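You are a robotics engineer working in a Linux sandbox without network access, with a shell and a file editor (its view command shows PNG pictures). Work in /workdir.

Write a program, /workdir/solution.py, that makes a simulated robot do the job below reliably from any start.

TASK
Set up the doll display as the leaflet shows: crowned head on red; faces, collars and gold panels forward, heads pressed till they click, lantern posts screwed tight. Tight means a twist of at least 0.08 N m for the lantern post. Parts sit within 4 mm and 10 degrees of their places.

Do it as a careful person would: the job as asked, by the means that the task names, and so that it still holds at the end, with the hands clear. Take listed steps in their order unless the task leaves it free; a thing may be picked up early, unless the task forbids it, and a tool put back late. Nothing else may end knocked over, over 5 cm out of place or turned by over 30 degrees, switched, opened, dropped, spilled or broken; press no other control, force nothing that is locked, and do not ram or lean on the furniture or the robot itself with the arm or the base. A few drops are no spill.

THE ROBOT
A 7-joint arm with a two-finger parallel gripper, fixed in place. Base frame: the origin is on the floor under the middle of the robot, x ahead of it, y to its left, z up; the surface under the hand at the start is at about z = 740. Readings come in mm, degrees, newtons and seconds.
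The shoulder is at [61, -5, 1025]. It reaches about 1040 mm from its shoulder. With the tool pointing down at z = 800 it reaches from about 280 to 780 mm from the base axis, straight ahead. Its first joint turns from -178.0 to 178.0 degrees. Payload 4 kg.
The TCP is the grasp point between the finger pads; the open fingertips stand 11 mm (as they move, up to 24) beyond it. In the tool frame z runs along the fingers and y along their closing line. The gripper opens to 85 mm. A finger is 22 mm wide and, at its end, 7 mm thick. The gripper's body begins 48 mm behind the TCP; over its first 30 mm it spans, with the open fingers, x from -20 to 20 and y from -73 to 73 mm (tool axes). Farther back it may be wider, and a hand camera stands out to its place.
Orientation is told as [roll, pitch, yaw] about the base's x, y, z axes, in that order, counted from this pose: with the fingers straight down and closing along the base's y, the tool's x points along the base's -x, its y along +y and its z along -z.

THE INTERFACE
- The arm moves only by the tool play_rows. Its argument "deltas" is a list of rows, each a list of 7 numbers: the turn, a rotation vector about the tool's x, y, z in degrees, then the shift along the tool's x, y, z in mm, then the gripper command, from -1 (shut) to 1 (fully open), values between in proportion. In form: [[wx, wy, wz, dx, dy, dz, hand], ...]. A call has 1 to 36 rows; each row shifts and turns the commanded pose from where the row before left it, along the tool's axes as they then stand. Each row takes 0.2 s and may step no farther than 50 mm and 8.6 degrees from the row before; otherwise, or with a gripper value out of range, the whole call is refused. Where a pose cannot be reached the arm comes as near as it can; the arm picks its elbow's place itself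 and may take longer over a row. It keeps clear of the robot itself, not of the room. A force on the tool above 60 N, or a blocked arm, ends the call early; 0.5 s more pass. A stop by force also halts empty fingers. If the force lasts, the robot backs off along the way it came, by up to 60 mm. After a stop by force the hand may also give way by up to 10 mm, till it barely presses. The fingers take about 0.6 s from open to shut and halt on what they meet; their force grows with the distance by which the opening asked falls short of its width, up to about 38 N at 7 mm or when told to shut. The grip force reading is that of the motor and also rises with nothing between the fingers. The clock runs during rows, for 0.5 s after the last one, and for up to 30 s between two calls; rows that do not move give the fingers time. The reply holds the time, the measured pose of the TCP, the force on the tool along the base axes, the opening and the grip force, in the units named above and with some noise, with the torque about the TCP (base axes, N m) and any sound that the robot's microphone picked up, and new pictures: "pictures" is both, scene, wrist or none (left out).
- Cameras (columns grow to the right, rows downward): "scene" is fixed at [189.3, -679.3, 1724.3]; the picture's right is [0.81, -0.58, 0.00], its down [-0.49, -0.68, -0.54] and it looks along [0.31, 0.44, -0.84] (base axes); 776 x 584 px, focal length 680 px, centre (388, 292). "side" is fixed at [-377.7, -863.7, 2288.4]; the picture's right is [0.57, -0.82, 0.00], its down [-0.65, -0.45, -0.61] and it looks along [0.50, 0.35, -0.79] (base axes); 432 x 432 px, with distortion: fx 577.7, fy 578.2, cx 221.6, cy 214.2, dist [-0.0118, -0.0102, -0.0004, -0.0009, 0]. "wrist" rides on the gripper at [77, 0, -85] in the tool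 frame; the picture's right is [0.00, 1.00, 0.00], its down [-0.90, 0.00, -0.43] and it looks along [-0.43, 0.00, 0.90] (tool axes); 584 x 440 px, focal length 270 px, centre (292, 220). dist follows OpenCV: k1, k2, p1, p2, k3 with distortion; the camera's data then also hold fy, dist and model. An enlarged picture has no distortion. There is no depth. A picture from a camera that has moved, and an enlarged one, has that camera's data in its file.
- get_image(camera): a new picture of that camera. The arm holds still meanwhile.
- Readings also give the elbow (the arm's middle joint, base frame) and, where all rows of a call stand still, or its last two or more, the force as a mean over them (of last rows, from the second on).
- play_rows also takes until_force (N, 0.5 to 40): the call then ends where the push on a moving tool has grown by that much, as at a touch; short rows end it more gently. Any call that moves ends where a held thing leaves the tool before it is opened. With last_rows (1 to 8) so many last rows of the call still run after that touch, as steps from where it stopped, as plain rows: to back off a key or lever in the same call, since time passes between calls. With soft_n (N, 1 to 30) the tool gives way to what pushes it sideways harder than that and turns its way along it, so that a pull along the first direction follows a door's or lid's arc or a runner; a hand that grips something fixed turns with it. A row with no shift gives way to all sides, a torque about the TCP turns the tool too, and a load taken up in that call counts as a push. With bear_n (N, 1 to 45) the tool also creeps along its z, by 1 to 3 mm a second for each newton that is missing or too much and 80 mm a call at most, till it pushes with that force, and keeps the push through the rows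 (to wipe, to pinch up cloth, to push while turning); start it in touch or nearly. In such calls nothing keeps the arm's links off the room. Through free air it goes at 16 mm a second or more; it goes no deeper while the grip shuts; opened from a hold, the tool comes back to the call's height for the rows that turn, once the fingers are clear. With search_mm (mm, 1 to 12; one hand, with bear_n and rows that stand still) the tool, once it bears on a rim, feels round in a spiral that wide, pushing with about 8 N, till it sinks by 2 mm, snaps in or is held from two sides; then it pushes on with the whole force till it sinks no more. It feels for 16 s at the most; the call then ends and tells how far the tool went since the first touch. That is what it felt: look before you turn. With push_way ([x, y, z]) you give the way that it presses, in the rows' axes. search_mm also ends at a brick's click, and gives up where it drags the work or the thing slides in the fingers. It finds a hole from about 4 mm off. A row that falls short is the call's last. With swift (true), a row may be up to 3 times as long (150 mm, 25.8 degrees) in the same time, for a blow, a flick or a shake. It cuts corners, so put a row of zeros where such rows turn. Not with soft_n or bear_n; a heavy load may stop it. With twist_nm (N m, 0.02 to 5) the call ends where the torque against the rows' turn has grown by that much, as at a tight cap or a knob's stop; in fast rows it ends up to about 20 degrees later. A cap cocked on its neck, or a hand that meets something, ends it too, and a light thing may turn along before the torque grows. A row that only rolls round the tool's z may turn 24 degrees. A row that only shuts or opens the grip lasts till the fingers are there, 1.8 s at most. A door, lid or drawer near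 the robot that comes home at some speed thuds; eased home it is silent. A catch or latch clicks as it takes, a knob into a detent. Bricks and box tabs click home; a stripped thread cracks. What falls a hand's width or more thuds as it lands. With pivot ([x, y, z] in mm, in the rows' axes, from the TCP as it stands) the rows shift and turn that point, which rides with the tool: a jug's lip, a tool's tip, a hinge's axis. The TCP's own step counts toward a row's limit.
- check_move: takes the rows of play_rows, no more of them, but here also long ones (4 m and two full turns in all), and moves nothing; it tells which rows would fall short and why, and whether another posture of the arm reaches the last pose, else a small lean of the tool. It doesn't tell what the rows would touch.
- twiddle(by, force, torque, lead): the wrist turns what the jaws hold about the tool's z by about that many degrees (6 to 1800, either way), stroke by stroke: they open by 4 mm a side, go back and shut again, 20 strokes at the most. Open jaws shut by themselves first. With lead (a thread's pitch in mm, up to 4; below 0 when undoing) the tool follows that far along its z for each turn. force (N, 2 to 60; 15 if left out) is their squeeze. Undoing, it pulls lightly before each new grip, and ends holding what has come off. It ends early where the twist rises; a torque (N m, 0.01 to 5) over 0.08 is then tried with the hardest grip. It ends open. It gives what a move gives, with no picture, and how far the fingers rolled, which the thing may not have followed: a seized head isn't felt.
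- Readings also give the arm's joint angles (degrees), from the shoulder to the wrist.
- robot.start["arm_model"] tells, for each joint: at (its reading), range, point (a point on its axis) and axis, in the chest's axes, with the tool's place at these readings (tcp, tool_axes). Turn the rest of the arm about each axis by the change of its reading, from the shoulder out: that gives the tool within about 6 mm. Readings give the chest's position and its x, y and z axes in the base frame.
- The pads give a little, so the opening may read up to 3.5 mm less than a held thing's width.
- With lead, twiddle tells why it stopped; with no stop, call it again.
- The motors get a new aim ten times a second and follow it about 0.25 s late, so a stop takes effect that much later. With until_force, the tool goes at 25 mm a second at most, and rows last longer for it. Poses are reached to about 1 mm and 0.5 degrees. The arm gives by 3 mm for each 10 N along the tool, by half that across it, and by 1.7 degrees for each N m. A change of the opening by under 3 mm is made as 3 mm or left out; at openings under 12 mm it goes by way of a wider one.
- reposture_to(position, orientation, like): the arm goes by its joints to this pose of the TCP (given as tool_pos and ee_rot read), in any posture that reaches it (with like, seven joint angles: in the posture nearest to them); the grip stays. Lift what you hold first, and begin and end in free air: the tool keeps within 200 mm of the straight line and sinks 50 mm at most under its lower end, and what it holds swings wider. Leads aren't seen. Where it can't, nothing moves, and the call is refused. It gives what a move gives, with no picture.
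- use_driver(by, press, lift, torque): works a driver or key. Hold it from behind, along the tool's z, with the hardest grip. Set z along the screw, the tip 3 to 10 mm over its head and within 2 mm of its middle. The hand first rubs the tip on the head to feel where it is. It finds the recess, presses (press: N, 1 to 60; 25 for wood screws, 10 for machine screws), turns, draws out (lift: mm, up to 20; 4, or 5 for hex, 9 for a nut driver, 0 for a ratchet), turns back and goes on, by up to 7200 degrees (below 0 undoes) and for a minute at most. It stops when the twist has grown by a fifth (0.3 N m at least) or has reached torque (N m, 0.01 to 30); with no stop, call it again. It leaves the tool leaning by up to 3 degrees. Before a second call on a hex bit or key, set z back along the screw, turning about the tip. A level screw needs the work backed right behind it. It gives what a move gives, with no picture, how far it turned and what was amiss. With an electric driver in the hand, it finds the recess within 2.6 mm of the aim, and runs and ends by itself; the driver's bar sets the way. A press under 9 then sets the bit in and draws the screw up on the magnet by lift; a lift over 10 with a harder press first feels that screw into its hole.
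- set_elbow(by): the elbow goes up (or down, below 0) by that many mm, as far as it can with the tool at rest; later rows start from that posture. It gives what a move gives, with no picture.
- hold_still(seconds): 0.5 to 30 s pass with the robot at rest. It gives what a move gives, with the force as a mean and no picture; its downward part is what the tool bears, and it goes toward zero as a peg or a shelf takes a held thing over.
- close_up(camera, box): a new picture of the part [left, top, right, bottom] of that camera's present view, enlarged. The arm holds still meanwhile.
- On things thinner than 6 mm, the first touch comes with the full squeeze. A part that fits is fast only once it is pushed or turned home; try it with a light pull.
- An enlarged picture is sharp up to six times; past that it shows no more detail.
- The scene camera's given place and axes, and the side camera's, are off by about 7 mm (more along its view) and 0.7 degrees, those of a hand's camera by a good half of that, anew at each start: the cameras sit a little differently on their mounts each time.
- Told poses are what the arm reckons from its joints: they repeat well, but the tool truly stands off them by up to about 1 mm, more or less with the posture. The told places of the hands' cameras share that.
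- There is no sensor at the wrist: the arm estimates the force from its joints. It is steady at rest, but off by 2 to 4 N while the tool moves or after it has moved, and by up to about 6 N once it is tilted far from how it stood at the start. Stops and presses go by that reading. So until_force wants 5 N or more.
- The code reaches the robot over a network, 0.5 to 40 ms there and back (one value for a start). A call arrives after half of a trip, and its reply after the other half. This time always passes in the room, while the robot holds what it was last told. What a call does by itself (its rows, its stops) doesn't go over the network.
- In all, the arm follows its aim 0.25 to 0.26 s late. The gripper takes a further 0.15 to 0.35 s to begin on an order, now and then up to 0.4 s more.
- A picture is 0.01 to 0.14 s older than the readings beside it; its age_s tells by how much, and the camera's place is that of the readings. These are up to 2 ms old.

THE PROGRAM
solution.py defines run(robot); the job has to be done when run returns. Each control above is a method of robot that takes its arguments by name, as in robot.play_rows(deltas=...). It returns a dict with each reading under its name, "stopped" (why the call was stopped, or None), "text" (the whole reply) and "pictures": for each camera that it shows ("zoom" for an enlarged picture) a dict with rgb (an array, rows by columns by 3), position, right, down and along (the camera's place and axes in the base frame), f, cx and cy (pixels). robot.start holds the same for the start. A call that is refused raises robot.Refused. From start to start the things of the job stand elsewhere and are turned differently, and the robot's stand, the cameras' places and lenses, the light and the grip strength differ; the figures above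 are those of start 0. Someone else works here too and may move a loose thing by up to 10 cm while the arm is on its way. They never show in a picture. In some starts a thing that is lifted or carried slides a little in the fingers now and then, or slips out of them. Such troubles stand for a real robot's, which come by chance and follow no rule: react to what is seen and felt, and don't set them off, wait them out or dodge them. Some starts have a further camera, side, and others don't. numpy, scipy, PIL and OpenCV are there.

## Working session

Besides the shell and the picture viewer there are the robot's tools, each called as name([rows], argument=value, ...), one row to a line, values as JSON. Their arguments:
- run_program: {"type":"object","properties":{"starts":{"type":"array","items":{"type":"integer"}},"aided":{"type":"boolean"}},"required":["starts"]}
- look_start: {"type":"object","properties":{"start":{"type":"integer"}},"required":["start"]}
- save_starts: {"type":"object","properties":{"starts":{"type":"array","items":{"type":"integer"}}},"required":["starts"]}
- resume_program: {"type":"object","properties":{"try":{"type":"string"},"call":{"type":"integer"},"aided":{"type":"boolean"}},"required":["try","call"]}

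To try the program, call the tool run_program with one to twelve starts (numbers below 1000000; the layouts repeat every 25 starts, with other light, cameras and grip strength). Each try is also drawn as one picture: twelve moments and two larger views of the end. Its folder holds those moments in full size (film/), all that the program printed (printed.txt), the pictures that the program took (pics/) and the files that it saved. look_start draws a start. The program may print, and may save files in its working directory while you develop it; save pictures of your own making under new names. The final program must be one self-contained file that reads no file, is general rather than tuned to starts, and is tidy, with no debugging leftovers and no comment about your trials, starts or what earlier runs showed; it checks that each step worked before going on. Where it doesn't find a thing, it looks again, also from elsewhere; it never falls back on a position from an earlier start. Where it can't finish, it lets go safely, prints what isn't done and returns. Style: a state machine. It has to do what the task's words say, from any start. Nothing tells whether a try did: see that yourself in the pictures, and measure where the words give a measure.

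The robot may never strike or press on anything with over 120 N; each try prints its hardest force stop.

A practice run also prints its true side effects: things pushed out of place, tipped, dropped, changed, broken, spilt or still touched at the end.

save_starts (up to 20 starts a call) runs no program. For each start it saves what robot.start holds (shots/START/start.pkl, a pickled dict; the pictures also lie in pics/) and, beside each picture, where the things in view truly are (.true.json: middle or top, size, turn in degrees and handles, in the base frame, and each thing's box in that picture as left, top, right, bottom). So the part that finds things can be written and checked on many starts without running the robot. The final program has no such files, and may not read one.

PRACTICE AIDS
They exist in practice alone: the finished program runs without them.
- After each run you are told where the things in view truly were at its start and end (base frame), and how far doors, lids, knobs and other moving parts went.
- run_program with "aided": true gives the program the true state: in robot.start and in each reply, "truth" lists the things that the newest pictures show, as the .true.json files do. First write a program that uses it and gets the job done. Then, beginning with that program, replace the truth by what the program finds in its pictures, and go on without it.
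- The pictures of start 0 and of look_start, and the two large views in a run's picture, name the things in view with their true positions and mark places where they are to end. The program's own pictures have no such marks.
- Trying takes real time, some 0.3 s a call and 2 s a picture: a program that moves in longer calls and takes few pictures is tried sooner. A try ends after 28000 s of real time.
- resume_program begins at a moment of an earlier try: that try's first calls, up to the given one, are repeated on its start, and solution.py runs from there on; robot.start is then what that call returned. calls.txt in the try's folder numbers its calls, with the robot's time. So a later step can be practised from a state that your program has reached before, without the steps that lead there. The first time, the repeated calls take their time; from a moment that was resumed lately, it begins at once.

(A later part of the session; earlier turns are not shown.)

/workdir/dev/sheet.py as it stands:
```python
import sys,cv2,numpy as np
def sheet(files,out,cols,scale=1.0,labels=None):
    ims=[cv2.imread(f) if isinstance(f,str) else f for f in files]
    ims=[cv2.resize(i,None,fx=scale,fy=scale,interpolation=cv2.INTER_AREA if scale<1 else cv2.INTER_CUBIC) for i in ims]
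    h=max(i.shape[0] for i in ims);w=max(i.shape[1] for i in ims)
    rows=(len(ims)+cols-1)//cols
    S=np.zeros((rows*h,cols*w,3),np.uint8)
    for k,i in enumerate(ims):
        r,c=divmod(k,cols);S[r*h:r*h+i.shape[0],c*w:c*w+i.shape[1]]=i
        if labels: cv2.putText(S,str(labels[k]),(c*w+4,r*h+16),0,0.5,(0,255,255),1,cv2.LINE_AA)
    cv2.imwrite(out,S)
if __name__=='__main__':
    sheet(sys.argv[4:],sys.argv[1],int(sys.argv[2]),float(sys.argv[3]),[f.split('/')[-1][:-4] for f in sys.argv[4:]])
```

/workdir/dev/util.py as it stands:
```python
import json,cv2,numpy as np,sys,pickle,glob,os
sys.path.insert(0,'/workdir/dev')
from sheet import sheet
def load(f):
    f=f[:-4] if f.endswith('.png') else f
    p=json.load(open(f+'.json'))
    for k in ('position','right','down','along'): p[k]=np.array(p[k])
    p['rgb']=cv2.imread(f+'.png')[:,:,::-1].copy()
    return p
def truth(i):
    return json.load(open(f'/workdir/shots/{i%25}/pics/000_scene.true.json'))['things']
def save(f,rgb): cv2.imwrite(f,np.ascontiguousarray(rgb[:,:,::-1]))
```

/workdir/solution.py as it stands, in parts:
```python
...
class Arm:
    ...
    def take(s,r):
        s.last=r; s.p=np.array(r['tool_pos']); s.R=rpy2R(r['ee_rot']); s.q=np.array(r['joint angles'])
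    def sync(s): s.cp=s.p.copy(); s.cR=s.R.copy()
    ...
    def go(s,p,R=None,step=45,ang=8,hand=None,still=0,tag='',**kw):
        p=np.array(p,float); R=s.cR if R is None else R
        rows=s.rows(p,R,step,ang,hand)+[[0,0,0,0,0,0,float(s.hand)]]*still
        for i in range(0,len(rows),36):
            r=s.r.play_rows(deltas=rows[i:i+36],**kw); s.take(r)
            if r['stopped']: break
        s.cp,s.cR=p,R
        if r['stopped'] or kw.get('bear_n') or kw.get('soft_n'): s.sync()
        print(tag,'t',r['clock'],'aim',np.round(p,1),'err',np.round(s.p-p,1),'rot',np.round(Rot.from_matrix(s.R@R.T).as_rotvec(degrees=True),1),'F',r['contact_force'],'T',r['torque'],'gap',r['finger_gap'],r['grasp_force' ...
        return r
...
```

View /workdir/tmp/a.png

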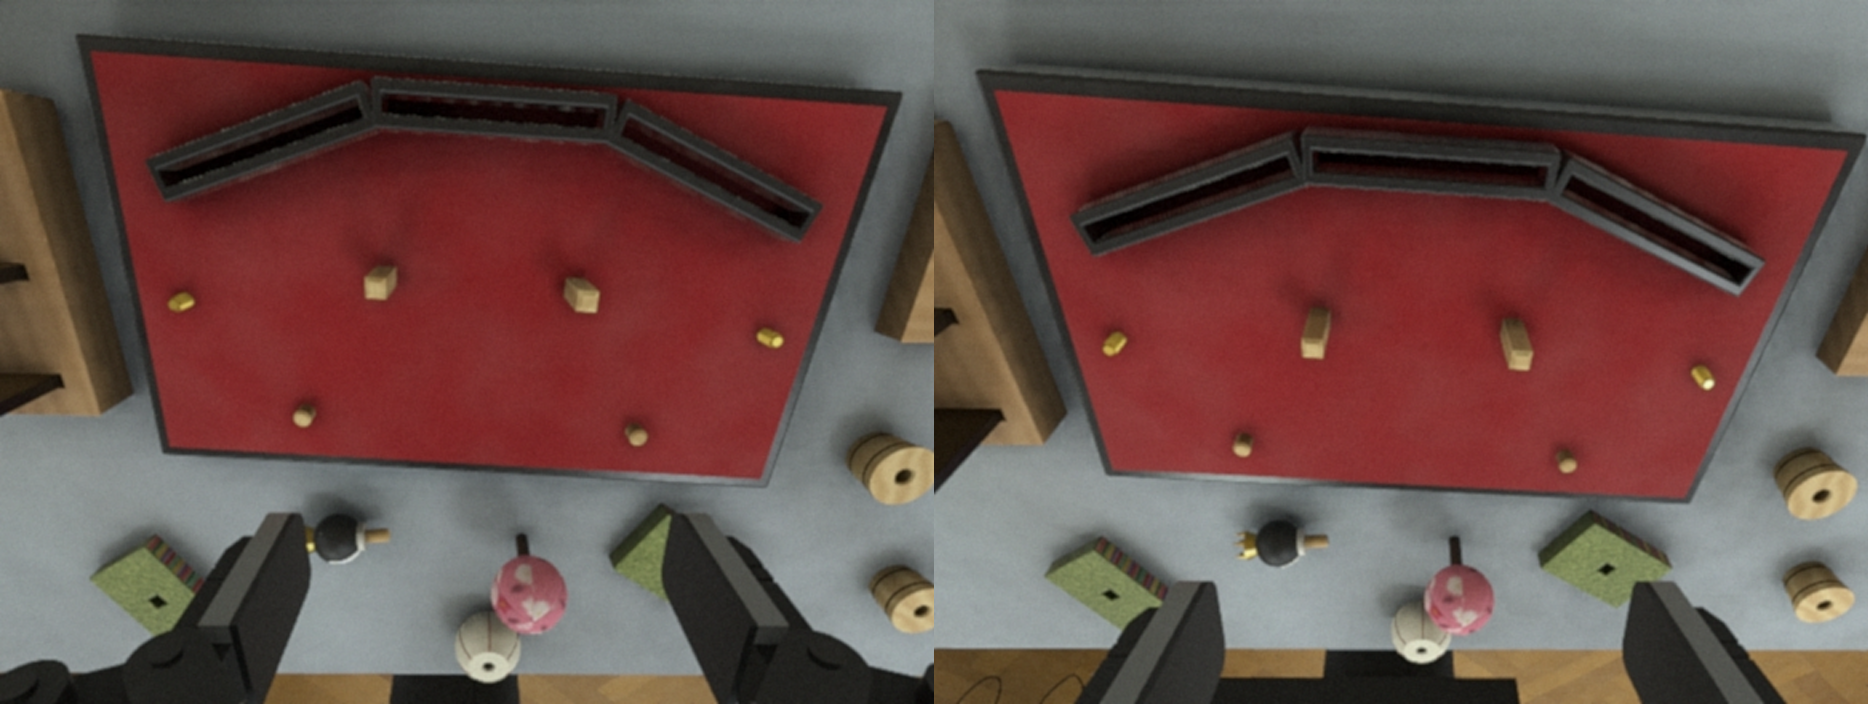

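```bash
cd /workdir && mkdir -p src && cat > src/a_geometry.py <<'E'
"""Sets up the doll display as the leaflet shows.

All parts are found by fitting their models to pictures of the hand camera.
Lengths are in mm and angles in degrees; a pose is a 4 x 4 matrix in the base frame.
"""
from dataclasses import dataclass, field

import cv2
import numpy as np
from scipy import ndimage
from scipy.optimize import least_squares
from scipy.spatial.transform import Rotation

TABLE_Z = 740.0
UP = np.array([0.0, 0.0, 1.0])


# ---------------------------------------------------------------------------- poses

def turn(axis, degrees):
    """The pose that turns about a coordinate axis."""
    c, s = np.cos(np.radians(degrees)), np.sin(np.radians(degrees))
    i, j = {"x": (1, 2), "y": (2, 0), "z": (0, 1)}[axis]
    pose = np.eye(4)
    pose[i, i], pose[i, j], pose[j, i], pose[j, j] = c, -s, s, c
    return pose


def shift(x, y=0.0, z=0.0):
    pose = np.eye(4)
    pose[:3, 3] = x, y, z
    return pose


def motion(step):
    """The pose of a shift (step[:3]) and a rotation vector (step[3:])."""
    pose = shift(*step[:3])
    pose[:3, :3] = Rotation.from_rotvec(step[3:], degrees=True).as_matrix()
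    return pose


def nudged(pose, step):
    """The pose shifted along, and turned in place about, the base axes."""
    out = pose.copy()
    out[:3, :3] = motion(step)[:3, :3] @ pose[:3, :3]
    out[:3, 3] += step[:3]
    return out


def difference(pose, origin):
    """The step with which nudged() takes origin to pose."""
    rotation = Rotation.from_matrix(pose[:3, :3] @ origin[:3, :3].T)
    return np.r_[pose[:3, 3] - origin[:3, 3], rotation.as_rotvec(degrees=True)]


def inverse(pose):
    return np.linalg.inv(pose)


def apply(pose, points):
    return np.asarray(points, float) @ pose[:3, :3].T + pose[:3, 3]


def unit(vectors):
    return vectors / np.maximum(np.linalg.norm(vectors, axis=-1, keepdims=True), 1e-9)


def angle_between(a, b):
    return np.degrees(np.arccos(np.clip(unit(a) @ unit(b), -1, 1)))


def heading(vector):
    return np.degrees(np.arctan2(vector[1], vector[0]))


def lean(pose):
    return angle_between(pose[:3, 2], UP)


def wrap(degrees, period=360.0):
    return (degrees + period / 2) % period - period / 2


# ---------------------------------------------------------------------------- solids

def outline(corners, spacing=2.0, closed=True):
    """Points along a polygon, clear of its corners, and their tangents."""
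    corners = np.asarray(corners, float)
    ends = np.roll(corners, -1, axis=0)
    points, tangents = [], []
    for a, b in list(zip(corners, ends))[:None if closed else -1]:
        count = int(np.clip(np.linalg.norm(b - a) / spacing, 5, 40))
        points.append(a + np.outer(np.arange(1, count + 1) / (count + 1), b - a))
        tangents.append(np.tile(unit(b - a), (count, 1)))
    return np.vstack(points), np.vstack(tangents)


def rectangle(width, depth, pose):
    return outline(apply(pose, [(x * width / 2, y * depth / 2, 0) for x, y in ((-1, -1), (1, -1), (1, 1), (-1, 1))]))


def circle(radius, pose):
    angles = np.linspace(0, 2 * np.pi, int(np.clip(4 * radius, 24, 60)), endpoint=False)
    spokes = np.c_[np.cos(angles), np.sin(angles), 0 * angles]
    return apply(pose, radius * spokes), np.cross(UP, spokes) @ pose[:3, :3].T


class Box:
    """A block that stands on the origin of its pose."""

    def __init__(self, size, material, pose=np.eye(4), crisp=True):
        self.half = np.asarray(size, float) / 2
        self.material, self.crisp = material, crisp
        self.pose = pose @ shift(0, 0, self.half[2])
        self.local = inverse(self.pose)
        self.centre, self.radius = self.pose[:3, 3], np.linalg.norm(self.half)

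    def contains(self, points):
        return (np.abs(apply(self.local, points)) < self.half - 0.3).all(axis=-1)

    def surface(self, spacing):
        """Rows of point, normal and area; and the material of each row."""
        rows = []
        for k in range(3):
            i, j = (k + 1) % 3, (k + 2) % 3
            counts = np.ceil(2 * self.half / spacing).astype(int)
            u, v = np.meshgrid(*[((np.arange(counts[n]) + 0.5) / counts[n] * 2 - 1) * self.half[n] for n in (i, j)])
            for side in (-1, 1):
                face = np.zeros((u.size, 7))
                face[:, i], face[:, j], face[:, k], face[:, 3 + k] = u.ravel(), v.ravel(), side * self.half[k], side
                face[:, 6] = 4 * self.half[i] * self.half[j] / u.size
                rows.append(face)
        rows = np.vstack(rows)
        rows[:, :3], rows[:, 3:6] = apply(self.pose, rows[:, :3]), rows[:, 3:6] @ self.pose[:3, :3].T
        return rows, [self.material] * len(rows)

    def edges(self, eye):
        x, y, z = self.half
        lines = [rectangle(2 * x, 2 * y, self.pose @ shift(0, 0, h)) for h in (-z, z)]
        return lines + [outline(apply(self.pose, [(i, j, -z), (i, j, z)]), closed=False) for i in (-x, x) for j in (-y, y)]


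class Lathe:
    """A solid of revolution. Each row of its profile, from the bottom up, is a radius, a height
    and the material of the band that begins there."""

    def __init__(self, profile, pose=np.eye(4), crisp=True):
        self.corners = np.array([row[:2] for row in profile], float)
        self.materials = [row[2] for row in profile[:-1]]
        self.pose, self.local, self.crisp = pose, inverse(pose), crisp
        along = unit(np.diff(self.corners, axis=0))
        self.normals = np.c_[along[:, 1], -along[:, 0]]
        low, high = self.corners[:, 1].min(), self.corners[:, 1].max()
        self.centre = apply(pose, [0, 0, (low + high) / 2])
        self.radius = np.hypot(self.corners[:, 0].max(), (high - low) / 2)
        self.rim = self.bands(2.0)

    def contains(self, points):
        local = apply(self.local, points)
        return np.hypot(local[..., 0], local[..., 1]) + 0.3 < np.interp(
            local[..., 2], self.corners[:, 1] + np.linspace(0.3, -0.3, len(self.corners)) * (self.corners[:, 0] == 0),
            self.corners[:, 0], left=0, right=0)

    def bands(self, spacing):
        """Rows of radius, height, normal (two columns), length and band along the profile."""
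        rows = []
        for k, (a, b) in enumerate(zip(self.corners, self.corners[1:])):
            length = np.linalg.norm(b - a)
            count = int(np.ceil(length / spacing))
            rows += [[*(a + (b - a) * (n + 0.5) / count), *self.normals[k], length / count, k] for n in range(count)]
        return np.array(rows)

    def surface(self, spacing):
        rows, materials = [], []
        for r, z, out, up, length, band in self.bands(spacing):
            count = int(np.ceil(2 * np.pi * r / spacing))
            angles = (np.arange(count) + z) * 2 * np.pi / count
            c, s, one = np.cos(angles), np.sin(angles), np.ones(count)
            rows.append(np.c_[r * c, r * s, z * one, out * c, out * s, up * one, 2 * np.pi * r * length / count * one])
            materials += [self.materials[int(band)]] * count
        rows = np.vstack(rows)
        rows[:, :3], rows[:, 3:6] = apply(self.pose, rows[:, :3]), rows[:, 3:6] @ self.pose[:3, :3].T
        return rows, materials

    def edges(self, eye):
        """The sharp rings, and the limb as it is seen from the eye."""
        sharp = np.sum(self.normals[1:] * self.normals[:-1], axis=1) < 0.9
        lines = [circle(r, self.pose @ shift(0, 0, z)) for r, z in self.corners[1:-1][sharp]]
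        eye = apply(self.local, eye)
        angles = np.linspace(0, 2 * np.pi, 61)[:, None]
        r, z, out, up = self.rim[:, :4].T
        c, s, one = np.cos(angles), np.sin(angles), np.ones_like(angles)
        grid = np.stack([r * c, r * s, z * one, out * c, out * s, up * one], axis=-1)
        facing = np.sum(grid[..., 3:] * (eye - grid[..., :3]), axis=-1)
        smooth = np.sum(self.rim[1:, 2:4] * self.rim[:-1, 2:4], axis=1) >= 0.9
        for a, b, allowed in ((np.s_[:-1], np.s_[1:], True), (np.s_[:, :-1], np.s_[:, 1:], smooth)):
            crossing = (facing[a] * facing[b] < 0) & allowed
            share = (facing[a][crossing] / (facing[a] - facing[b])[crossing])[:, None]
            limb = grid[a][crossing] * (1 - share) + grid[b][crossing] * share
            tangents = unit(np.cross(limb[:, 3:], eye - limb[:, :3]))
            lines.append((apply(self.pose, limb[:, :3]), tangents @ self.pose[:3, :3].T))
        return lines


def rod(radius, height, material, pose=np.eye(4), chamfer=0.01, crisp=True):
    return Lathe([(0, 0, material), (radius, 0, material), (radius, height - chamfer, material),
                  (radius - chamfer, height, material), (0, height, material)], pose, crisp)


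def arc(radius, half_height, centre, low, high, material, count=14):
    """The profile of a spheroid between two heights."""
    angles = np.linspace(*np.arcsin(np.clip((np.array([low, high]) - centre) / half_height, -1, 1)), count + 1)
    return [(round(radius * np.cos(a), 6), centre + half_height * np.sin(a), material) for a in angles]


class Shape:
    """A rigid thing: solids, printed or cut lines (marks), and a paint that overrides materials."""

    def __init__(self, solids, marks=(), paint=None):
        self.solids, self.marks, self.paint = solids, list(marks), paint
        self.sampled = {}

    def hides(self, points, eye):
        """Which points have this shape between them and the eye (all in the shape's frame)."""
        hidden = np.zeros(len(points), bool)
        rays, lengths = unit(eye - points), np.linalg.norm(eye - points, axis=1)
        for solid in self.solids:
            nearest = np.sum((solid.centre - points) * rays, axis=1)
            miss = np.linalg.norm(points + nearest[:, None] * rays - solid.centre, axis=1)
            near = ~hidden & (miss < solid.radius) & (nearest > -solid.radius)
            if near.any():
                first = np.maximum(nearest[near] - solid.radius, 0.8)
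                last = np.minimum(nearest[near] + solid.radius, lengths[near])
                steps = first[:, None] + np.outer(last - first, np.linspace(0, 1, 40) ** 1.3)
                hidden[near] = solid.contains(points[near, None] + steps[..., None] * rays[near, None]).any(axis=1)
        return hidden

    def edges(self, eye):
        """The points and tangents of the edges that show from the eye."""
        lines = self.marks + [line for solid in self.solids if solid.crisp for line in solid.edges(eye)]
        points, tangents = (np.vstack(column) for column in zip(*lines))
        shown = ~self.hides(points, eye)
        return points[shown], tangents[shown]

    def surface(self, spacing):
        """Points, normals, areas and materials of the outer surface."""
        if spacing not in self.sampled:
            patches = [solid.surface(spacing) for solid in self.solids]
            rows = np.vstack([patch[0] for patch in patches])
            materials = np.array(sum((patch[1] for patch in patches), []), object)
            outer = ~np.any([solid.contains(rows[:, :3] + 0.8 * rows[:, 3:6]) for solid in self.solids], axis=0)
            rows, materials = rows[outer], materials[outer]
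            if self.paint:
                self.paint(*rows[:, :3].T, materials)
            self.sampled[spacing] = rows[:, :3], rows[:, 3:6], rows[:, 6], materials
        return self.sampled[spacing]
E
cat > dev/meas.py <<'E'
# dev: shape measuring with free parameters
import sys;sys.path.insert(0,'/workdir/dev')
from util import *
exec(open('/workdir/src/a_geometry.py').read())
np.set_printoptions(precision=2,suppress=True,linewidth=160)
def campose(p):
    T=np.eye(4);T[:3,:3]=Rotation.from_matrix(np.c_[p['right'],p['down'],p['along']]).as_matrix();T[:3,3]=p['position'];return T
class V:
    def __init__(s,p,gap=85):
        s.rgb=p['rgb'];s.told=campose(p);s.T=s.told;s.f=p['f'];s.c=np.array([p['cx'],p['cy']])-0.5;s.gap=gap
        s.sm=cv2.GaussianBlur(s.rgb.astype(np.float32),(0,0),0.8)
    def proj(s,X,T=None,fs=1):
        L=apply(inverse(s.T if T is None else T),X);return s.c+fs*s.f*L[...,:2]/L[...,2:]
    def ray(s,u,v): return s.T[:3,:3]@np.array([(u-s.c[0])/s.f,(v-s.c[1])/s.f,1])
    def plane(s,u,v,z): d=s.ray(u,v);return s.T[:3,3]+d*(z-s.T[2,3])/d[2]
def find_edges(v,X,Tn,reach,minc=3.0):
    u=v.proj(X);t=unit(v.proj(X+0.1*Tn)-u);n=np.c_[-t[:,1],t[:,0]]
    k=int(np.ceil(reach))+2
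    o=np.arange(-k,k+0.1,0.5)
    prof=0
    for a in (-1.5,0,1.5):
        g=(u[:,None]+a*t[:,None]+o[None,:,None]*n[:,None]).astype(np.float32)
        prof=prof+cv2.remap(v.sm,g[...,0],g[...,1],cv2.INTER_CUBIC,borderMode=cv2.BORDER_REPLICATE)/3
    gr=np.linalg.norm(prof[:,2:]-prof[:,:-2],axis=-1);o=o[1:-1]
    pk=(gr[:,1:-1]>=gr[:,:-2])&(gr[:,1:-1]>gr[:,2:])
    sc=pk*np.sqrt(gr[:,1:-1])*np.exp(-0.5*(o[1:-1]/reach*1.5)**2)
    j=sc.argmax(1)+1;i=np.arange(len(j))
    a,b,c=gr[i,j-1],gr[i,j],gr[i,j+1]
    off=o[j]+0.25*(a-c)/np.minimum(a-2*b+c,-1e-6)
    H,W=v.rgb.shape[:2]
    ok=(sc.max(1)>0)&(b>minc)&(abs(off)<reach)&(u>3).all(1)&(u[:,0]<W-4)&(u[:,1]<H-4)
    return ok,u+off[:,None]*n,n,b
def overlay(v,shape,pose,scale=1.5,box=None):
    X,Tn=shape.edges(apply(inverse(pose),v.T[:3,3]));u=v.proj(apply(pose,X))
    im=cv2.resize(v.rgb[:,:,::-1],None,fx=scale,fy=scale,interpolation=cv2.INTER_CUBIC).copy()
    for p in ((u+0.5)*scale-0.5):
        if abs(p).max()<5000: cv2.circle(im,tuple(np.round(p*16).astype(int)),12,(255,255,0),-1,cv2.LINE_AA,4)
    if box=='auto':
        lo=np.maximum((u.min(0)*scale-15).astype(int),0);hi=(u.max(0)*scale+15).astype(int);im=im[lo[1]:hi[1],lo[0]:hi[0]]
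    return im
E
python3 - <<'E'
exec(open('/workdir/dev/meas.py').read())
L=pickle.load(open('runs/006_start0/log.pkl','rb'))
Z=[l['pic']['rgb'][:,:,::-1] for l in L if l['tag']=='plinthz']
sheet(Z,'tmp/a.png',4,0.8)
E
```

```text
(no output)
```

View /workdir/tmp/a.png

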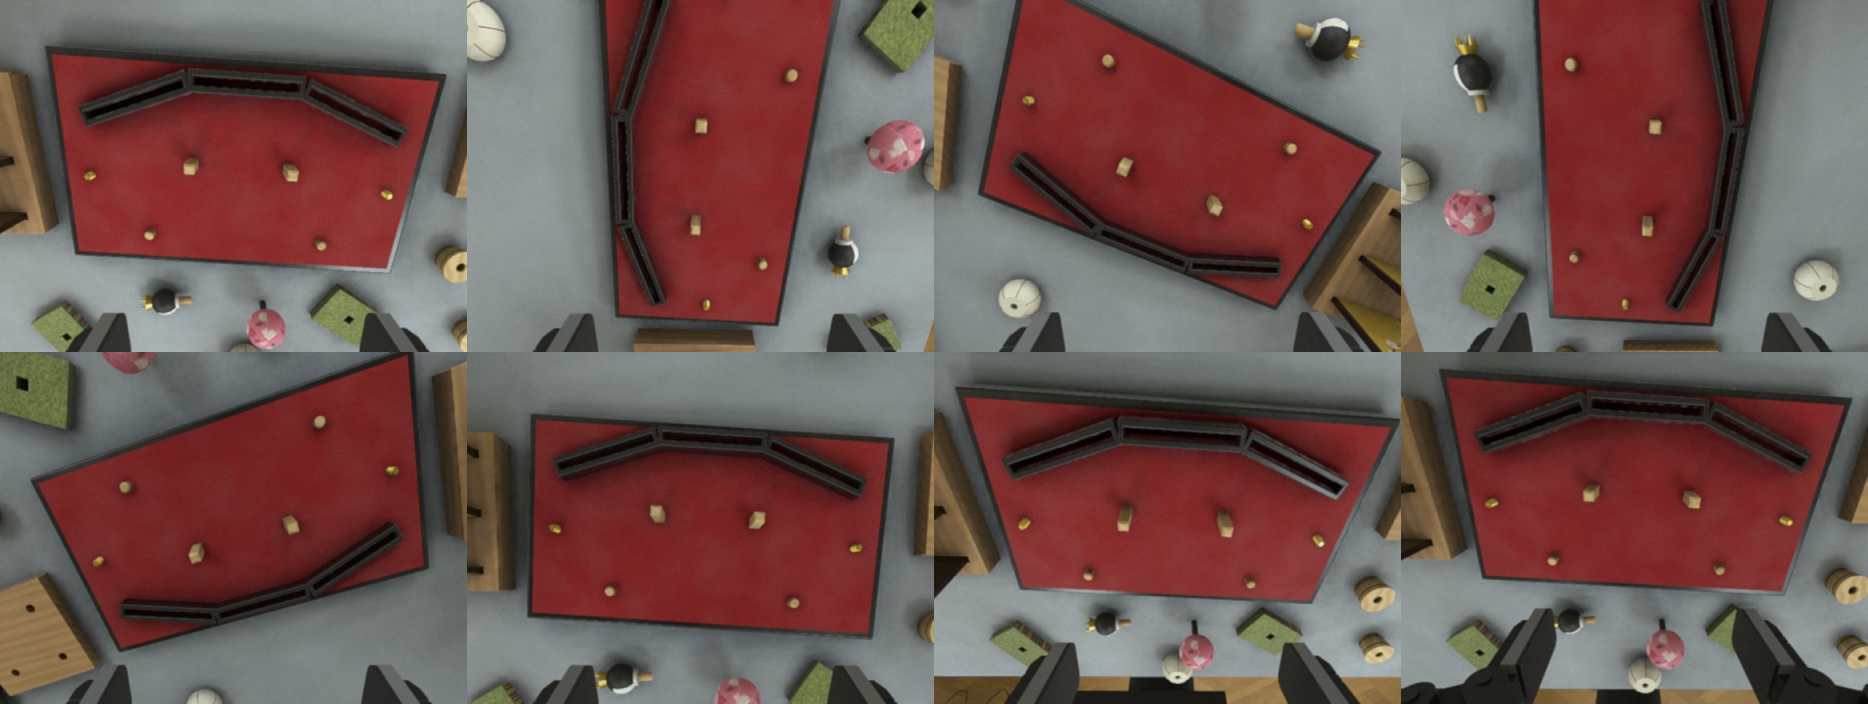

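```bash
cd /workdir && cat > dev/cal0.py <<'E'
exec(open('/workdir/dev/meas.py').read())
L=pickle.load(open('/workdir/runs/006_start0/log.pkl','rb'))
def felt_edges(v,x,reach):
    P=shift(x[6],x[7],0)@turn('z',x[8])
    X,Tn=rectangle(x[10],x[11],shift(0,0,x[9]))
    red=(v.rgb[...,0].astype(np.float32)-v.rgb[...,1])
    sm=v.sm; v.sm=cv2.GaussianBlur(red,(0,0),0.8)[...,None].repeat(3,2)
    v.T=v.told@motion(x[:6])
    ok,u,n,b=find_edges(v,apply(P,X),Tn@P[:3,:3].T,reach,10)
    v.sm=sm
    return ok,u,n
def solve(Vs,free):
    x=np.array([0,0,0,0,0,0,561,-25,-93,762,312,172,1.])
    for reach in (14,8,4,2):
        obs=[felt_edges(v,x,reach) for v in Vs]
        def res(y,split=False):
            z=x.copy();z[free]=y
            P=shift(z[6],z[7],0)@turn('z',z[8]);X=apply(P,rectangle(z[10],z[11],shift(0,0,z[9]))[0])
            r=[np.sum((v.proj(X,v.told@motion(z[:6]),z[12])-u)*n,1)[ok] for v,(ok,u,n) in zip(Vs,obs)]
            return r if split else np.concatenate(r)
        s=least_squares(res,x[free],loss='cauchy',f_scale=reach/6);x[free]=s.x
    print(x,x[12]-1,[round(float(np.median(abs(r))),2) for r in res(s.x,True)])
    return x
if __name__=='__main__':
  for tag in ('plinthz','plinth'):
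    Vs=[V(l['pic']) for l in L if l['tag']==tag]
    solve(Vs,list(range(12)));solve(Vs,list(range(13)));solve(Vs,[0,1,2,3,4,5,6,7,8,10,11]);solve(Vs,[0,1,2,3,4,5,6,7,8,9])
E
python3 dev/cal0.py
```

```text
Traceback (most recent call last):
  File "/workdir/dev/cal0.py", line 27, in <module>
    solve(Vs,list(range(12)));solve(Vs,list(range(13)));solve(Vs,[0,1,2,3,4,5,6,7,8,10,11]);solve(Vs,[0,1,2,3,4,5,6,7,8,9])
    ~~~~~^^^^^^^^^^^^^^^^^^^^
  File "/workdir/dev/cal0.py", line 21, in solve
    s=least_squares(res,x[free],loss='cauchy',f_scale=reach/6);x[free]=s.x
  File "/workdir/dev/cal0.py", line 19, in res
    r=[np.sum((v.proj(X,v.told@motion(z[:6]),z[12])-u)*n,1)[ok] for v,(ok,u,n) in zip(Vs,obs)]
               ~~~~~~~~~~~~~~~~~~~~~~~~~~~~~~~~~~~~^~
ValueError: operands could not be broadcast together with shapes (158,2) (160,2) 
```

```bash
cd /workdir && cat >> dev/meas.py <<'E'
def rectangle(width, depth, pose):
    return outline(apply(pose, [(x * width / 2, y * depth / 2, 0) for x, y in ((-1, -1), (1, -1), (1, 1), (-1, 1))]),1e-6)
def circle(radius, pose):
    angles = np.linspace(0, 2 * np.pi, 60, endpoint=False)
    spokes = np.c_[np.cos(angles), np.sin(angles), 0 * angles]
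    return apply(pose, radius * spokes), np.cross(UP, spokes) @ pose[:3, :3].T
E
python3 dev/cal0.py
```

```text
[ -3.23   3.95 -10.18   0.16  -0.48   0.43 560.1  -23.45 -93.99 765.01 309.66 169.22   1.  ] 0.0 [0.17, 0.21, 0.24, 0.2, 0.11, 0.13, 0.15, 0.18]
[ -3.19   3.72 -10.05   0.16  -0.48   0.43 560.11 -23.45 -93.99 764.93 308.87 168.83   1.  ] 0.002405982234309434 [0.18, 0.21, 0.24, 0.19, 0.11, 0.12, 0.16, 0.16]
[ -3.06   2.51  -7.53   0.14  -0.48   0.33 560.07 -23.45 -93.9  762.   309.73 169.22   1.  ] 0.0 [0.13, 0.25, 0.23, 0.23, 0.11, 0.35, 0.29, 0.12]
[ -1.52   2.96 -12.8   -0.02  -0.68   0.24 560.24 -23.43 -93.96 764.64 312.   172.     1.  ] 0.0 [0.64, 0.62, 0.23, 0.44, 0.21, 0.36, 0.16, 0.43]
[ -3.29   4.36 -11.54   0.18  -0.49   0.52 560.15 -23.44 -94.07 765.14 311.35 170.36   1.  ] 0.0 [0.12, 0.15, 0.17, 0.16, 0.11, 0.11, 0.12, 0.2]
[ -3.19   3.94 -11.32   0.17  -0.5    0.5  560.17 -23.44 -94.06 764.97 310.01 169.68   1.  ] 0.004193122216168188 [0.14, 0.15, 0.17, 0.16, 0.13, 0.1, 0.14, 0.17]
[ -2.96   2.9   -9.     0.16  -0.51   0.4  560.12 -23.44 -93.97 762.   311.65 170.47   1.  ] 0.0 [0.12, 0.17, 0.18, 0.18, 0.14, 0.32, 0.34, 0.15]
[ -2.12   3.19 -12.92  -0.01  -0.66   0.47 560.25 -23.44 -94.14 765.13 312.   172.     1.  ] 0.0 [0.32, 0.26, 0.2, 0.42, 0.18, 0.28, 0.17, 0.37]
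```

```bash
cd /workdir && python3 - <<'E'
exec(open('/workdir/dev/meas.py').read())
L=pickle.load(open('/workdir/runs/006_start0/log.pkl','rb'))
for k in (0,12,14):
  w,z=V(L[k]['pic']),V(L[k+1]['pic'])
  print(w.f,w.c,z.f,z.c)
  s=w.f/z.f
  for ch in range(3):
    M=np.array([[s,0,w.c[0]-s*z.c[0]],[0,s,w.c[1]-s*z.c[1]]],np.float32);M0=M.copy()
    cc,M=cv2.findTransformECC(cv2.GaussianBlur(z.rgb[...,ch].astype(np.float32),(0,0),0.8),w.rgb[...,ch].astype(np.float32),M,cv2.MOTION_AFFINE,(3,200,1e-7),None,1)
    print(ch,round(cc,4),'scale',(np.diag(M)/s).round(4).tolist(),'shift at centre',(M-M0)@[292,220,1])
E
```

```text
269.5 [291.5 219.5] 437.2 [291.5 329.8]
0 0.9939 scale [1.0003999471664429, 1.0010000467300415] shift at centre [-0.03 -0.06]
1 0.997 scale [1.000100016593933, 1.000499963760376] shift at centre [-0.03 -0.05]
2 0.9973 scale [1.0, 1.0003000497817993] shift at centre [-0.04 -0.05]
269.5 [291.5 219.5] 380.2 [292.9 309.8]
0 0.9955 scale [1.0003999471664429, 1.001099944114685] shift at centre [-0.03 -0.04]
1 0.9971 scale [1.0003000497817993, 1.0006999969482422] shift at centre [-0.02 -0.02]
2 0.9973 scale [1.0003000497817993, 1.000599980354309] shift at centre [-0.01 -0.02]
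269.5 [291.5 219.5] 335.6 [292.1 273.4]
0 0.997 scale [1.000100016593933, 1.000499963760376] shift at centre [-0.04 -0.04]
1 0.998 scale [1.0, 1.0003999471664429] shift at centre [-0.03 -0.04]
2 0.9981 scale [1.0, 1.0003000497817993] shift at centre [-0.02 -0.03]
```

```bash
cd /workdir && cat > dev/arm1.py <<'E'
import time,pickle
SHOULDER = np.array([60.0, 0.0, 1024.7])
UPPER_ARM, FOREARM, WRIST = 420.8, 314.3, 309.5
FLIP = turn("y", 180)
CAMERA = shift(77, 0, -85) @ turn("y", -25.52) @ turn("z", 90)
def posture(pose):
    wrist = pose[:3, 3] - WRIST * pose[:3, 2] - SHOULDER
    span = np.linalg.norm(wrist)
    if not 265 < span < 731: return None
    q1 = heading(wrist)
    q4 = 180 - np.degrees(np.arccos((UPPER_ARM**2 + FOREARM**2 - span**2) / (2 * UPPER_ARM * FOREARM)))
    q2 = angle_between(wrist, UP) - np.degrees(np.arccos((UPPER_ARM**2 + span**2 - FOREARM**2) / (2 * UPPER_ARM * span)))
    m = turn("y", -q2 - q4) @ turn("z", -q1) @ pose @ turn("z", 180)
    q5, q6, q7 = -heading(m[:2, 2]), angle_between(m[:3, 2], UP), -heading([-m[2, 0], m[2, 1]])
    return np.array([q1, q2, q4, q5, q6, q7])
def tool_pose(q):
    return (shift(*SHOULDER) @ turn("z", q[0]) @ turn("y", q[1]) @ shift(0, 0, UPPER_ARM) @ turn("y", q[2]) @ shift(0, 0, FOREARM)
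            @ turn("z", -q[3]) @ turn("y", q[4]) @ turn("z", 180 - q[5]) @ shift(0, 0, WRIST))
def tool(p,yaw,tilt=0): return shift(*p)@turn('z',yaw)@turn('y',tilt)@FLIP
def viewing(X,dist,yaw,tilt,pitch=0):
    T=tool(X,yaw,tilt); C=T@CAMERA@turn('x',pitch)
    return nudged(T,np.r_[np.array(X)-dist*C[:3,2]-C[:3,3],0,0,0])
class Arm:
    def __init__(s,robot): s.r=robot;s.hand=1.0;s.take(robot.start);s.aim=s.pose;s.log=[]
    def take(s,r):
        s.last=r;s.pose=shift(*r['tool_pos']);s.pose[:3,:3]=Rotation.from_euler('xyz',r['ee_rot'],degrees=True).as_matrix()@FLIP[:3,:3];s.gap=r['finger_gap']
    def show(s,tag,r,target):
        print(tag,'t',r['clock'],'err',np.round(difference(s.pose,target),1),'F',r['contact_force'],'T',r['torque'],'gap',r['finger_gap'],r['grasp_force'],'q3',r['joint angles'][2],'STOP '+str(r['stopped']) if r['stopped'] else '',[ (k,v) for k,v in r.items() if k not in ('stopped','text','clock','tool_pos','ee_rot','contact_force','torque','finger_gap','grasp_force','joint angles','elbow','chest position','chest axes','pictures','truth',"joints allow a turn about the tool's z of")])
    def follow(s,path,step=48,ang=8.4,still=0,tag='',sync=False,**kw):
        rows=[];at=s.pose if sync else s.aim
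        for T in path:
            d=difference(T,at);n=max(1,int(np.ceil(max(np.linalg.norm(d[:3])/step,np.linalg.norm(d[3:])/ang))))
            for i in range(n):
                R=at[:3,:3];rows.append([*map(float,R.T@d[3:]/n),*map(float,R.T@d[:3]/n),s.hand]);at=nudged(at,d/n)
        rows+=[[0]*6+[s.hand]]*still
        for i in range(0,len(rows),36):
            r=s.r.play_rows(deltas=rows[i:i+36],**kw);s.take(r)
            if r['stopped']:break
        s.aim=s.pose if r['stopped'] or 'bear_n' in kw or 'soft_n' in kw else path[-1]
        if tag: s.show(tag,r,path[-1])
        return r
    def go(s,T,**kw): return s.follow([T],**kw)
    def grip(s,gap,tag='grip'): s.hand=-1+2*gap/85; return s.go(s.aim,tag=tag)
    def travel(s,T,lift=0,tag='travel'):
        def up(P): return motion(np.r_[0,0,0,0,0,0])@nudged(P,np.r_[(lambda w:Rotation.from_rotvec(lift*unit(np.cross(w,UP)),degrees=True).apply(w)-w)(P[:3,3]-WRIST*P[:3,2]-SHOULDER),0,0,0])
        a,b=posture(up(s.aim)),posture(up(T))
        q7=s.last['joint angles'][6]
        if abs(a[5]-q7)>180: a[5]+=360*np.sign(q7)
        fine=[tool_pose(a+(b-a)*t) for t in np.linspace(0,1,200)]
        path=[fine[0]]
        for p,q in zip(fine,fine[1:]):
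            d=difference(q,path[-1])
            if np.linalg.norm(d[:3])>48 or np.linalg.norm(d[3:])>8.4: path.append(p)
        return s.follow(path[0 if lift else 1:]+[up(T)]+([T] if lift else []),tag=tag)
    def snap(s,tag,X=None,rad=0):
        if X is None: p=s.r.get_image(camera='wrist')['pictures']['wrist']
        else:
            L=apply(inverse(s.pose@CAMERA),X);u,v=269.5*L[:2]/L[2]+[292,220];h=max(37,269.5*rad/L[2])
            p=s.r.close_up(camera='wrist',box=[int(x) for x in (max(0,u-h*4/3),max(0,v-h),min(584,u+h*4/3),min(440,v+h))])['pictures']['zoom']
        s.log.append(dict(tag=tag,pic=p,pose=s.pose,gap=s.gap,q=s.last['joint angles'],truth=s.last.get('truth')))
    def dump(s): pickle.dump(s.log,open('log.pkl','wb'))
def first(a):
    T=a.pose; T2=tool([T[0,3],T[1,3],1080],heading(T[:3,3]-SHOULDER)+180)
    if posture(T2) is None: T2=tool([500,0,1080],180)
    a.r.reposture_to
    r=a.r.reposture_to(position=[float(x) for x in T2[:3,3]],orientation=[float(x) for x in Rotation.from_matrix((T2@FLIP)[:3,:3]).as_euler('xyz',degrees=True)],like=[float(x) for x in np.insert(posture(T2),2,0)])
    a.take(r);a.aim=T2;a.show('first',r,T2)
E
cat > dev/e3.py <<'E'
def run(robot):
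    a=Arm(robot);first(a)
    PL=shift(561,-25,762)@turn('z',-93)
    C=PL[:3,3]
    # wide-baseline calibration views
    for p,yaw,tilt in (([560,130,960],180,0),([560,-180,960],180,0),([470,-25,960],180,0),([540,-130,960],90,0),([580,80,960],-90,0),([600,-25,930],180,25),([560,60,960],30,0)):
        a.travel(tool(p,yaw,tilt));a.snap('cal');a.snap('calz',C,170)
    # high zooms of plinth features
    for yaw,tilt in ((180,-20),(180,20),(100,-20)):
        a.travel(viewing(C,270,yaw,tilt))
        for n,x,rad in (('stud',(-130,-10,6),14),('stud',(130,-10,6),14),('dowel',(-80,-60,6),14),('dowel',(80,-60,6),14),('peg',(-40,6,20),25),('peg',(40,6,20),25),('slot',(0,68,15),45),('slot',(-83,53,15),45),('slot',(83,53,15),45)):
            a.snap(n,apply(PL,x),rad)
    for n,X,rad in (('tub',[470,-246,753],26),('mat',[399,-148,747],45),('pink',[413,-52,775],42),('green',[641,-446,775],42),('globe',[743,-135,757],28),('crown',[436,51,754],36),('cap',[447,-441,754],40),('post',[384,-443,752],48),('blue',[461,368,761],34),('red',[612,368,761],34),('rack',[574,214,800],110),('block',[607,-288,750],80)):
        az=heading(np.array(X)-SHOULDER)
        for yaw,tilt in ((180,20),(180,-20),(90,-20),(-90,-20),(20,0)):
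            T=viewing(X,330 if n in('rack','blue','red') else 280,az+yaw,tilt);q=posture(T)
            if q is None or q[4]>112 or q[4]<15: continue
            if n in('green','globe','block') and T[0,3]>640: continue
            a.travel(T,3,tag='');a.snap(n,X,rad)
    # positioning test
    T=tool([480,-130,900],170);a.travel(T,5)
    for k in (0,1):
        for d in (0.3,0.3,0.3,0.3,-0.3,-0.3,-0.3,-0.3):
            e=np.zeros(6);e[k]=d;a.go(nudged(a.aim,e),tag='step%d %.1f'%(k,d))
    for i in range(3):
        a.go(nudged(a.aim,[0,0,-20,0,0,0]),step=5,tag='down',until_force=6)
    a.go(T,tag='up');a.go(T,still=3,tag='still')
    a.dump()
E
cat src/a_geometry.py dev/arm1.py dev/e3.py > solution.py; python3 - <<'E'
exec(open('/workdir/solution.py').read())
T=tool([500,100,800],130,20);q=posture(T);print(q,difference(tool_pose(q),T).round(3))
print((tool([0,0,0],0)@CAMERA).round(3)); print(viewing([500,0,750],280,180,20).round(2))
E
```

```text
[  25.95941792   36.95872664  112.29193646   39.0413418    31.78743175
 -109.67730979] [ 0.  0. -0.  0. -0.  0.]
[[ -0.      0.902   0.431 -77.   ]
 [  1.      0.      0.      0.   ]
 [ -0.      0.431  -0.902  85.   ]
 [  0.      0.      0.      1.   ]]
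[[ 9.4000e-01 -0.0000e+00  3.4000e-01  4.8365e+02]
 [-0.0000e+00 -1.0000e+00 -0.0000e+00  0.0000e+00]
 [ 3.4000e-01  0.0000e+00 -9.4000e-01  9.2249e+02]
 [ 0.0000e+00  0.0000e+00  0.0000e+00  1.0000e+00]]
```

run_program(starts=[0])

```text
start 0: the program ran to its end; ended at 276 s after 160 calls; force stops 0; side effects: none; picture: runs/007_start0/film.png
truly, at the start (base frame, mm): doll plinth middle [561.0, -25.0, 768.0], turned -93.0 degrees; screen panel middle [524.0, 215.0, 806.0], turned -91.0 degrees; screen panel middle [574.0, 214.0, 806.0], turned -91.0 degrees; screen panel middle [624.0, 214.0, 806.0], turned -91.0 degrees; rush mat middle [399.0, -148.0, 747.0], turned -124.0 degrees; blue doll body middle [461.0, 368.0, 761.0], turned -108.0 degrees; tree tub middle [470.0, -246.0, 753.0], turned -126.0 degrees; green toy tree middle [641.0, -446.0, 775.0], turned 40.0 degrees; lantern globe middle [743.0, -135.0, 757.0], turned 59.0 degrees; rush mat middle [373.0, 174.0, 747.0], turned -149.0 degrees; red doll body middle [612.0, 368.0, 761.0], turned -112.0 degrees; tree tub middle [379.0, -289.0, 753.0], turned -85.0 degrees; pink toy tree middle [413.0, -52.0, 775.0], turned 61.0 degrees; lantern globe middle [341.0, -32.0, 757.0], turned -2.0 degrees; capped doll head middle [447.0, -441.0, 754.0], turned 18.0 degrees; lantern post middle [642.0, -355.0, 752.0], turned 171.0 degrees
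truly, at the end (base frame, mm): doll plinth middle [561.0, -25.0, 768.0], turned -93.0 degrees; screen panel middle [524.0, 215.0, 806.0], turned -91.0 degrees; screen panel middle [574.0, 214.0, 806.0], turned -91.0 degrees; screen panel middle [624.0, 214.0, 806.0], turned -91.0 degrees; rush mat middle [399.0, -148.0, 747.0], turned -124.0 degrees; blue doll body middle [461.0, 368.0, 761.0], turned -108.0 degrees; tree tub middle [470.0, -246.0, 753.0], turned -126.0 degrees; green toy tree middle [641.0, -446.0, 775.0], turned 40.0 degrees; lantern globe middle [743.0, -135.0, 757.0], turned 59.0 degrees; rush mat middle [373.0, 174.0, 747.0], turned -149.0 degrees; red doll body middle [612.0, 368.0, 761.0], turned -112.0 degrees; tree tub middle [379.0, -289.0, 753.0], turned -85.0 degrees; pink toy tree middle [413.0, -52.0, 775.0], turned 61.0 degrees; lantern globe middle [341.0, -32.0, 757.0], turned -2.0 degrees; capped doll head middle [447.0, -441.0, 754.0], turned 18.0 degrees; lantern post middle [642.0, -355.0, 752.0], turned 171.0 degrees
2 q3 -15.7  []
step0 0.3 t 260.0 err [ 0.5  0.5  0.4 -0.2  0.  -0. ] F [-1.9, -0.8, 0.4] T [0.06, -0.39, -0.12] gap 85.2 0.0 q3 -15.7  []
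step0 0.3 t 260.7 err [ 1.9  0.8  0.3 -0.2  0.  -0. ] F [-1.8, -0.8, -0.4] T [0.16, -0.38, -0.11] gap 85.2 0.1 q3 -15.7  []
step0 0.3 t 261.4 err [ 1.4  0.8  0.3 -0.2  0.  -0. ] F [-1.8, -0.9, -0.4] T [0.17, -0.38, -0.11] gap 85.2 0.1 q3 -15.7  []
step0 -0.3 t 262.1 err [ 1.7  0.8  0.3 -0.2  0.  -0. ] F [-1.7, -0.9, -0.4] T [0.16, -0.37, -0.1] gap 85.2 0.0 q3 -15.7  []
step0 -0.3 t 262.8 err [ 0.4  0.7  0.3 -0.2  0.  -0. ] F [-2.0, -0.1, -0.7] T [0.06, -0.48, -0.01] gap 85.2 0.1 q3 -15.7  []
step0 -0.3 t 263.5 err [ 1.2  0.9  0.1 -0.2  0.  -0. ] F [-2.4, 0.0, -0.7] T [0.04, -0.48, -0.01] gap 85.2 0.0 q3 -15.7  []
step0 -0.3 t 264.2 err [ 1.1 -0.1 -0.1 -0.2  0.   0.1] F [-1.5, 0.6, -0.4] T [-0.03, -0.29, -0.02] gap 85.2 0.0 q3 -15.7  []
step1 0.3 t 264.9 err [ 1.6  0.4  0.  -0.2  0.  -0. ] F [-1.8, 0.9, -0.4] T [-0.03, -0.35, -0.08] gap 85.2 0.1 q3 -15.7  []
step1 0.3 t 265.6 err [ 0.8  0.6 -0.1 -0.3  0.2  0. ] F [-1.7, 0.5, -0.4] T [-0.05, -0.3, -0.22] gap 85.2 0.0 q3 -18.0  []
step1 0.3 t 266.3 err [ 0.9  0.6 -0.1 -0.2  0.1  0. ] F [-1.6, 0.5, -0.1] T [-0.03, -0.26, -0.22] gap 85.2 0.1 q3 -18.0  []
step1 0.3 t 267.0 err [ 0.9  0.3  0.  -0.2  0.  -0. ] F [-1.6, 0.5, -0.1] T [-0.04, -0.26, -0.22] gap 85.2 0.0 q3 -18.0  []
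step1 -0.3 t 267.7 err [ 0.9  0.5  0.  -0.2  0.  -0. ] F [-1.5, 0.4, -0.1] T [-0.03, -0.26, -0.22] gap 85.2 0.0 q3 -18.0  []
step1 -0.3 t 268.4 err [ 0.9  0.9  0.  -0.2  0.1  0. ] F [-1.6, 0.4, -0.2] T [-0.02, -0.26, -0.22] gap 85.2 0.1 q3 -18.0  []
step1 -0.3 t 269.2 err [ 0.9  1.2  0.  -0.2  0.1  0. ] F [-1.9, 0.7, 0.0] T [-0.06, -0.31, -0.22] gap 85.2 0.1 q3 -18.0  []
step1 -0.3 t 269.9 err [ 1.  -0.2  0.1 -0.2  0.  -0. ] F [-2.4, 0.7, -0.2] T [-0.1, -0.44, -0.08] gap 85.2 0.0 q3 -18.0  []
down t 271.2 err [ 1.4  0.8 -0.5 -0.2  0.1  0.1] F [-1.6, -0.3, -0.3] T [-0.08, -0.35, 0.01] gap 85.2 0.2 q3 -17.3  []
down t 272.5 err [ 1.2  0.7  0.1 -0.2  0.  -0. ] F [-1.0, -0.7, 0.4] T [0.12, -0.24, -0.11] gap 85.2 0.1 q3 -16.6  []
down t 273.8 err [ 0.9  0.7  0.2 -0.2  0.1  0.1] F [-1.2, -0.5, 1.7] T [0.01, -0.2, -0.1] gap 85.2 0.0 q3 -15.8  []
up t 274.7 err [ 1.   0.4  0.6 -0.2 -0.1  0.1] F [-1.2, 0.1, 0.1] T [0.01, -0.29, -0.14] gap 85.2 0.1 q3 -17.3  []
still t 276.0 err [ 1.3  0.4  0.  -0.1  0.2  0.1] F [-0.4, -0.3, 0.8] T [0.07, -0.14, -0.15] gap 85.2 0.1 q3 -17.3  [('mean force', [-0.38, -0.34, 0.78])]
```

```bash
cd /workdir
grep -c STOP runs/007_start0/printed.txt; head -12 runs/007_start0/printed.txt | cut -c1-150; python3 - <<'E'
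exec(open('/workdir/dev/cal0.py').read().split("if __name__")[0])
L7=pickle.load(open('/workdir/runs/007_start0/log.pkl','rb'))
for Vs in ([V(l['pic']) for l in L7 if l['tag']=='calz'],[V(l['pic']) for l in L7 if l['tag']=='cal'],[V(l['pic']) for l in L7+L if l['tag'] in('calz','plinthz')]):
    solve(Vs,list(range(12)));solve(Vs,list(range(13)))
import collections;print(collections.Counter(l['tag'] for l in L7))
g=lambda t:[l['pic']['rgb'][:,:,::-1] for l in L7 if l['tag']==t]
sheet([g('stud')[0],g('stud')[3],g('dowel')[0],g('dowel')[3],g('peg')[0],g('peg')[5],g('slot')[0],g('slot')[5],g('slot')[7]],'tmp/a.png',3,0.9)
E
```

```text
0
first t 8.1 err [-0.2  0.1  0.  -0.1  0.1 -0.2] F [-1.5, 0.3, 0.5] T [-0.01, -0.3, -0.16] gap 85.2 0.1 q3 1.7  []
travel t 10.2 err [-0.3  0.9  0.2 -0.2 -0.1 -0. ] F [-0.5, -1.4, 0.3] T [0.15, -0.23, -0.2] gap 85.2 0.0 q3 -4.9  []
travel t 12.1 err [-0.8  0.1 -0.4  0.2 -0.1  0.1] F [-1.3, -0.2, -0.3] T [-0.08, -0.34, -0.13] gap 85.2 0.1 q3 -4.0  []
travel t 13.7 err [-0.4  0.6  0.2 -0.1 -0.2  0.1] F [-1.2, -1.0, 0.3] T [0.09, -0.27, -0.16] gap 85.2 0.1 q3 -6.4  []
travel t 16.6 err [ 0.  -0.4  0.3  0.1 -0.  -0.2] F [-2.0, -0.7, 0.5] T [0.14, -0.44, -0.14] gap 85.2 0.1 q3 16.2  []
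travel t 21.8 err [-0.4  0.   0.2 -0.1 -0.1 -0.2] F [0.0, 0.0, 0.8] T [0.03, -0.13, -0.03] gap 85.2 0.1 q3 -29.2  []
travel t 24.9 err [-0.1 -0.2 -0.5  0.1 -0.1 -0.2] F [-2.0, 1.8, -0.1] T [-0.29, -0.38, -0.34] gap 85.2 0.1 q3 -6.0  []
travel t 29.6 err [ 0.   0.3 -0.5 -0.1  0.3 -0.1] F [-1.3, 0.2, 1.0] T [-0.03, -0.38, -0.12] gap 85.2 0.1 q3 35.5  []
travel t 34.0 err [-0.   0.1 -0.2  0.2 -0.  -0.2] F [-0.3, -0.3, 0.0] T [0.11, -0.17, -0.17] gap 85.2 0.1 q3 1.7  []
travel t 36.4 err [-0.7  0.3 -0.1 -0.1 -0.   0.1] F [-1.8, -0.6, 0.4] T [0.07, -0.35, -0.24] gap 85.2 0.1 q3 -1.4  []
travel t 39.3 err [-0.   0.6 -0.5 -0.   0.2 -0.2] F [-1.0, -1.4, -0.3] T [0.06, -0.17, -0.2] gap 85.2 0.1 q3 13.0  []
travel t 258.6 err [ 1.3  0.4  0.2 -0.2  0.1  0.1] F [-1.8, -0.9, 0.3] T [0.1, -0.43, -0.12] gap 85.2 0.1 q3 -15.7  []
[ -3.5    3.54  -8.42   0.17  -0.31  -0.01 560.22 -23.47 -93.52 764.33 308.49 168.62   1.  ] 0.0 [0.17, 0.18, 0.23, 0.22, 0.3, 0.11, 0.2]
[ -3.5    3.56  -8.42   0.17  -0.31  -0.01 560.22 -23.46 -93.52 764.32 308.49 168.62   1.  ] -1.8616098819146387e-05 [0.17, 0.16, 0.24, 0.21, 0.32, 0.1, 0.19]
[ -3.37   3.52  -8.63   0.15  -0.33  -0.01 560.21 -23.53 -93.51 764.65 308.71 168.93   1.  ] 0.0 [0.13, 0.12, 0.14, 0.18, 0.3, 0.15, 0.26]
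[ -3.34   2.81 -11.68   0.04  -0.34  -0.01 560.24 -23.46 -93.51 764.17 308.78 169.14   1.01] 0.011204662607071203 [0.12, 0.1, 0.17, 0.13, 0.26, 0.12, 0.2]
[ -3.41   3.69  -8.96   0.16  -0.33   0.01 560.13 -23.46 -93.53 764.91 308.52 168.61   1.  ] 0.0 [0.21, 0.35, 0.23, 0.15, 0.3, 0.14, 0.28, 0.18, 0.16, 0.23, 0.22, 0.12, 0.21, 0.23, 0.23]
[ -3.33   3.51  -9.81   0.14  -0.34   0.01 560.15 -23.45 -93.53 764.72 308.55 168.66   1.  ] 0.0033425824237496293 [0.22, 0.31, 0.23, 0.15, 0.3, 0.14, 0.2, 0.19, 0.14, 0.22, 0.22, 0.14, 0.21, 0.26, 0.2]
Counter({'slot': 9, 'cal': 7, 'calz': 7, 'stud': 6, 'dowel': 6, 'peg': 6, 'tub': 5, 'mat': 5, 'pink': 5, 'crown': 5, 'cap': 4, 'post': 4, 'blue': 4, 'rack': 4, 'block': 3, 'green': 2, 'red': 2})
```

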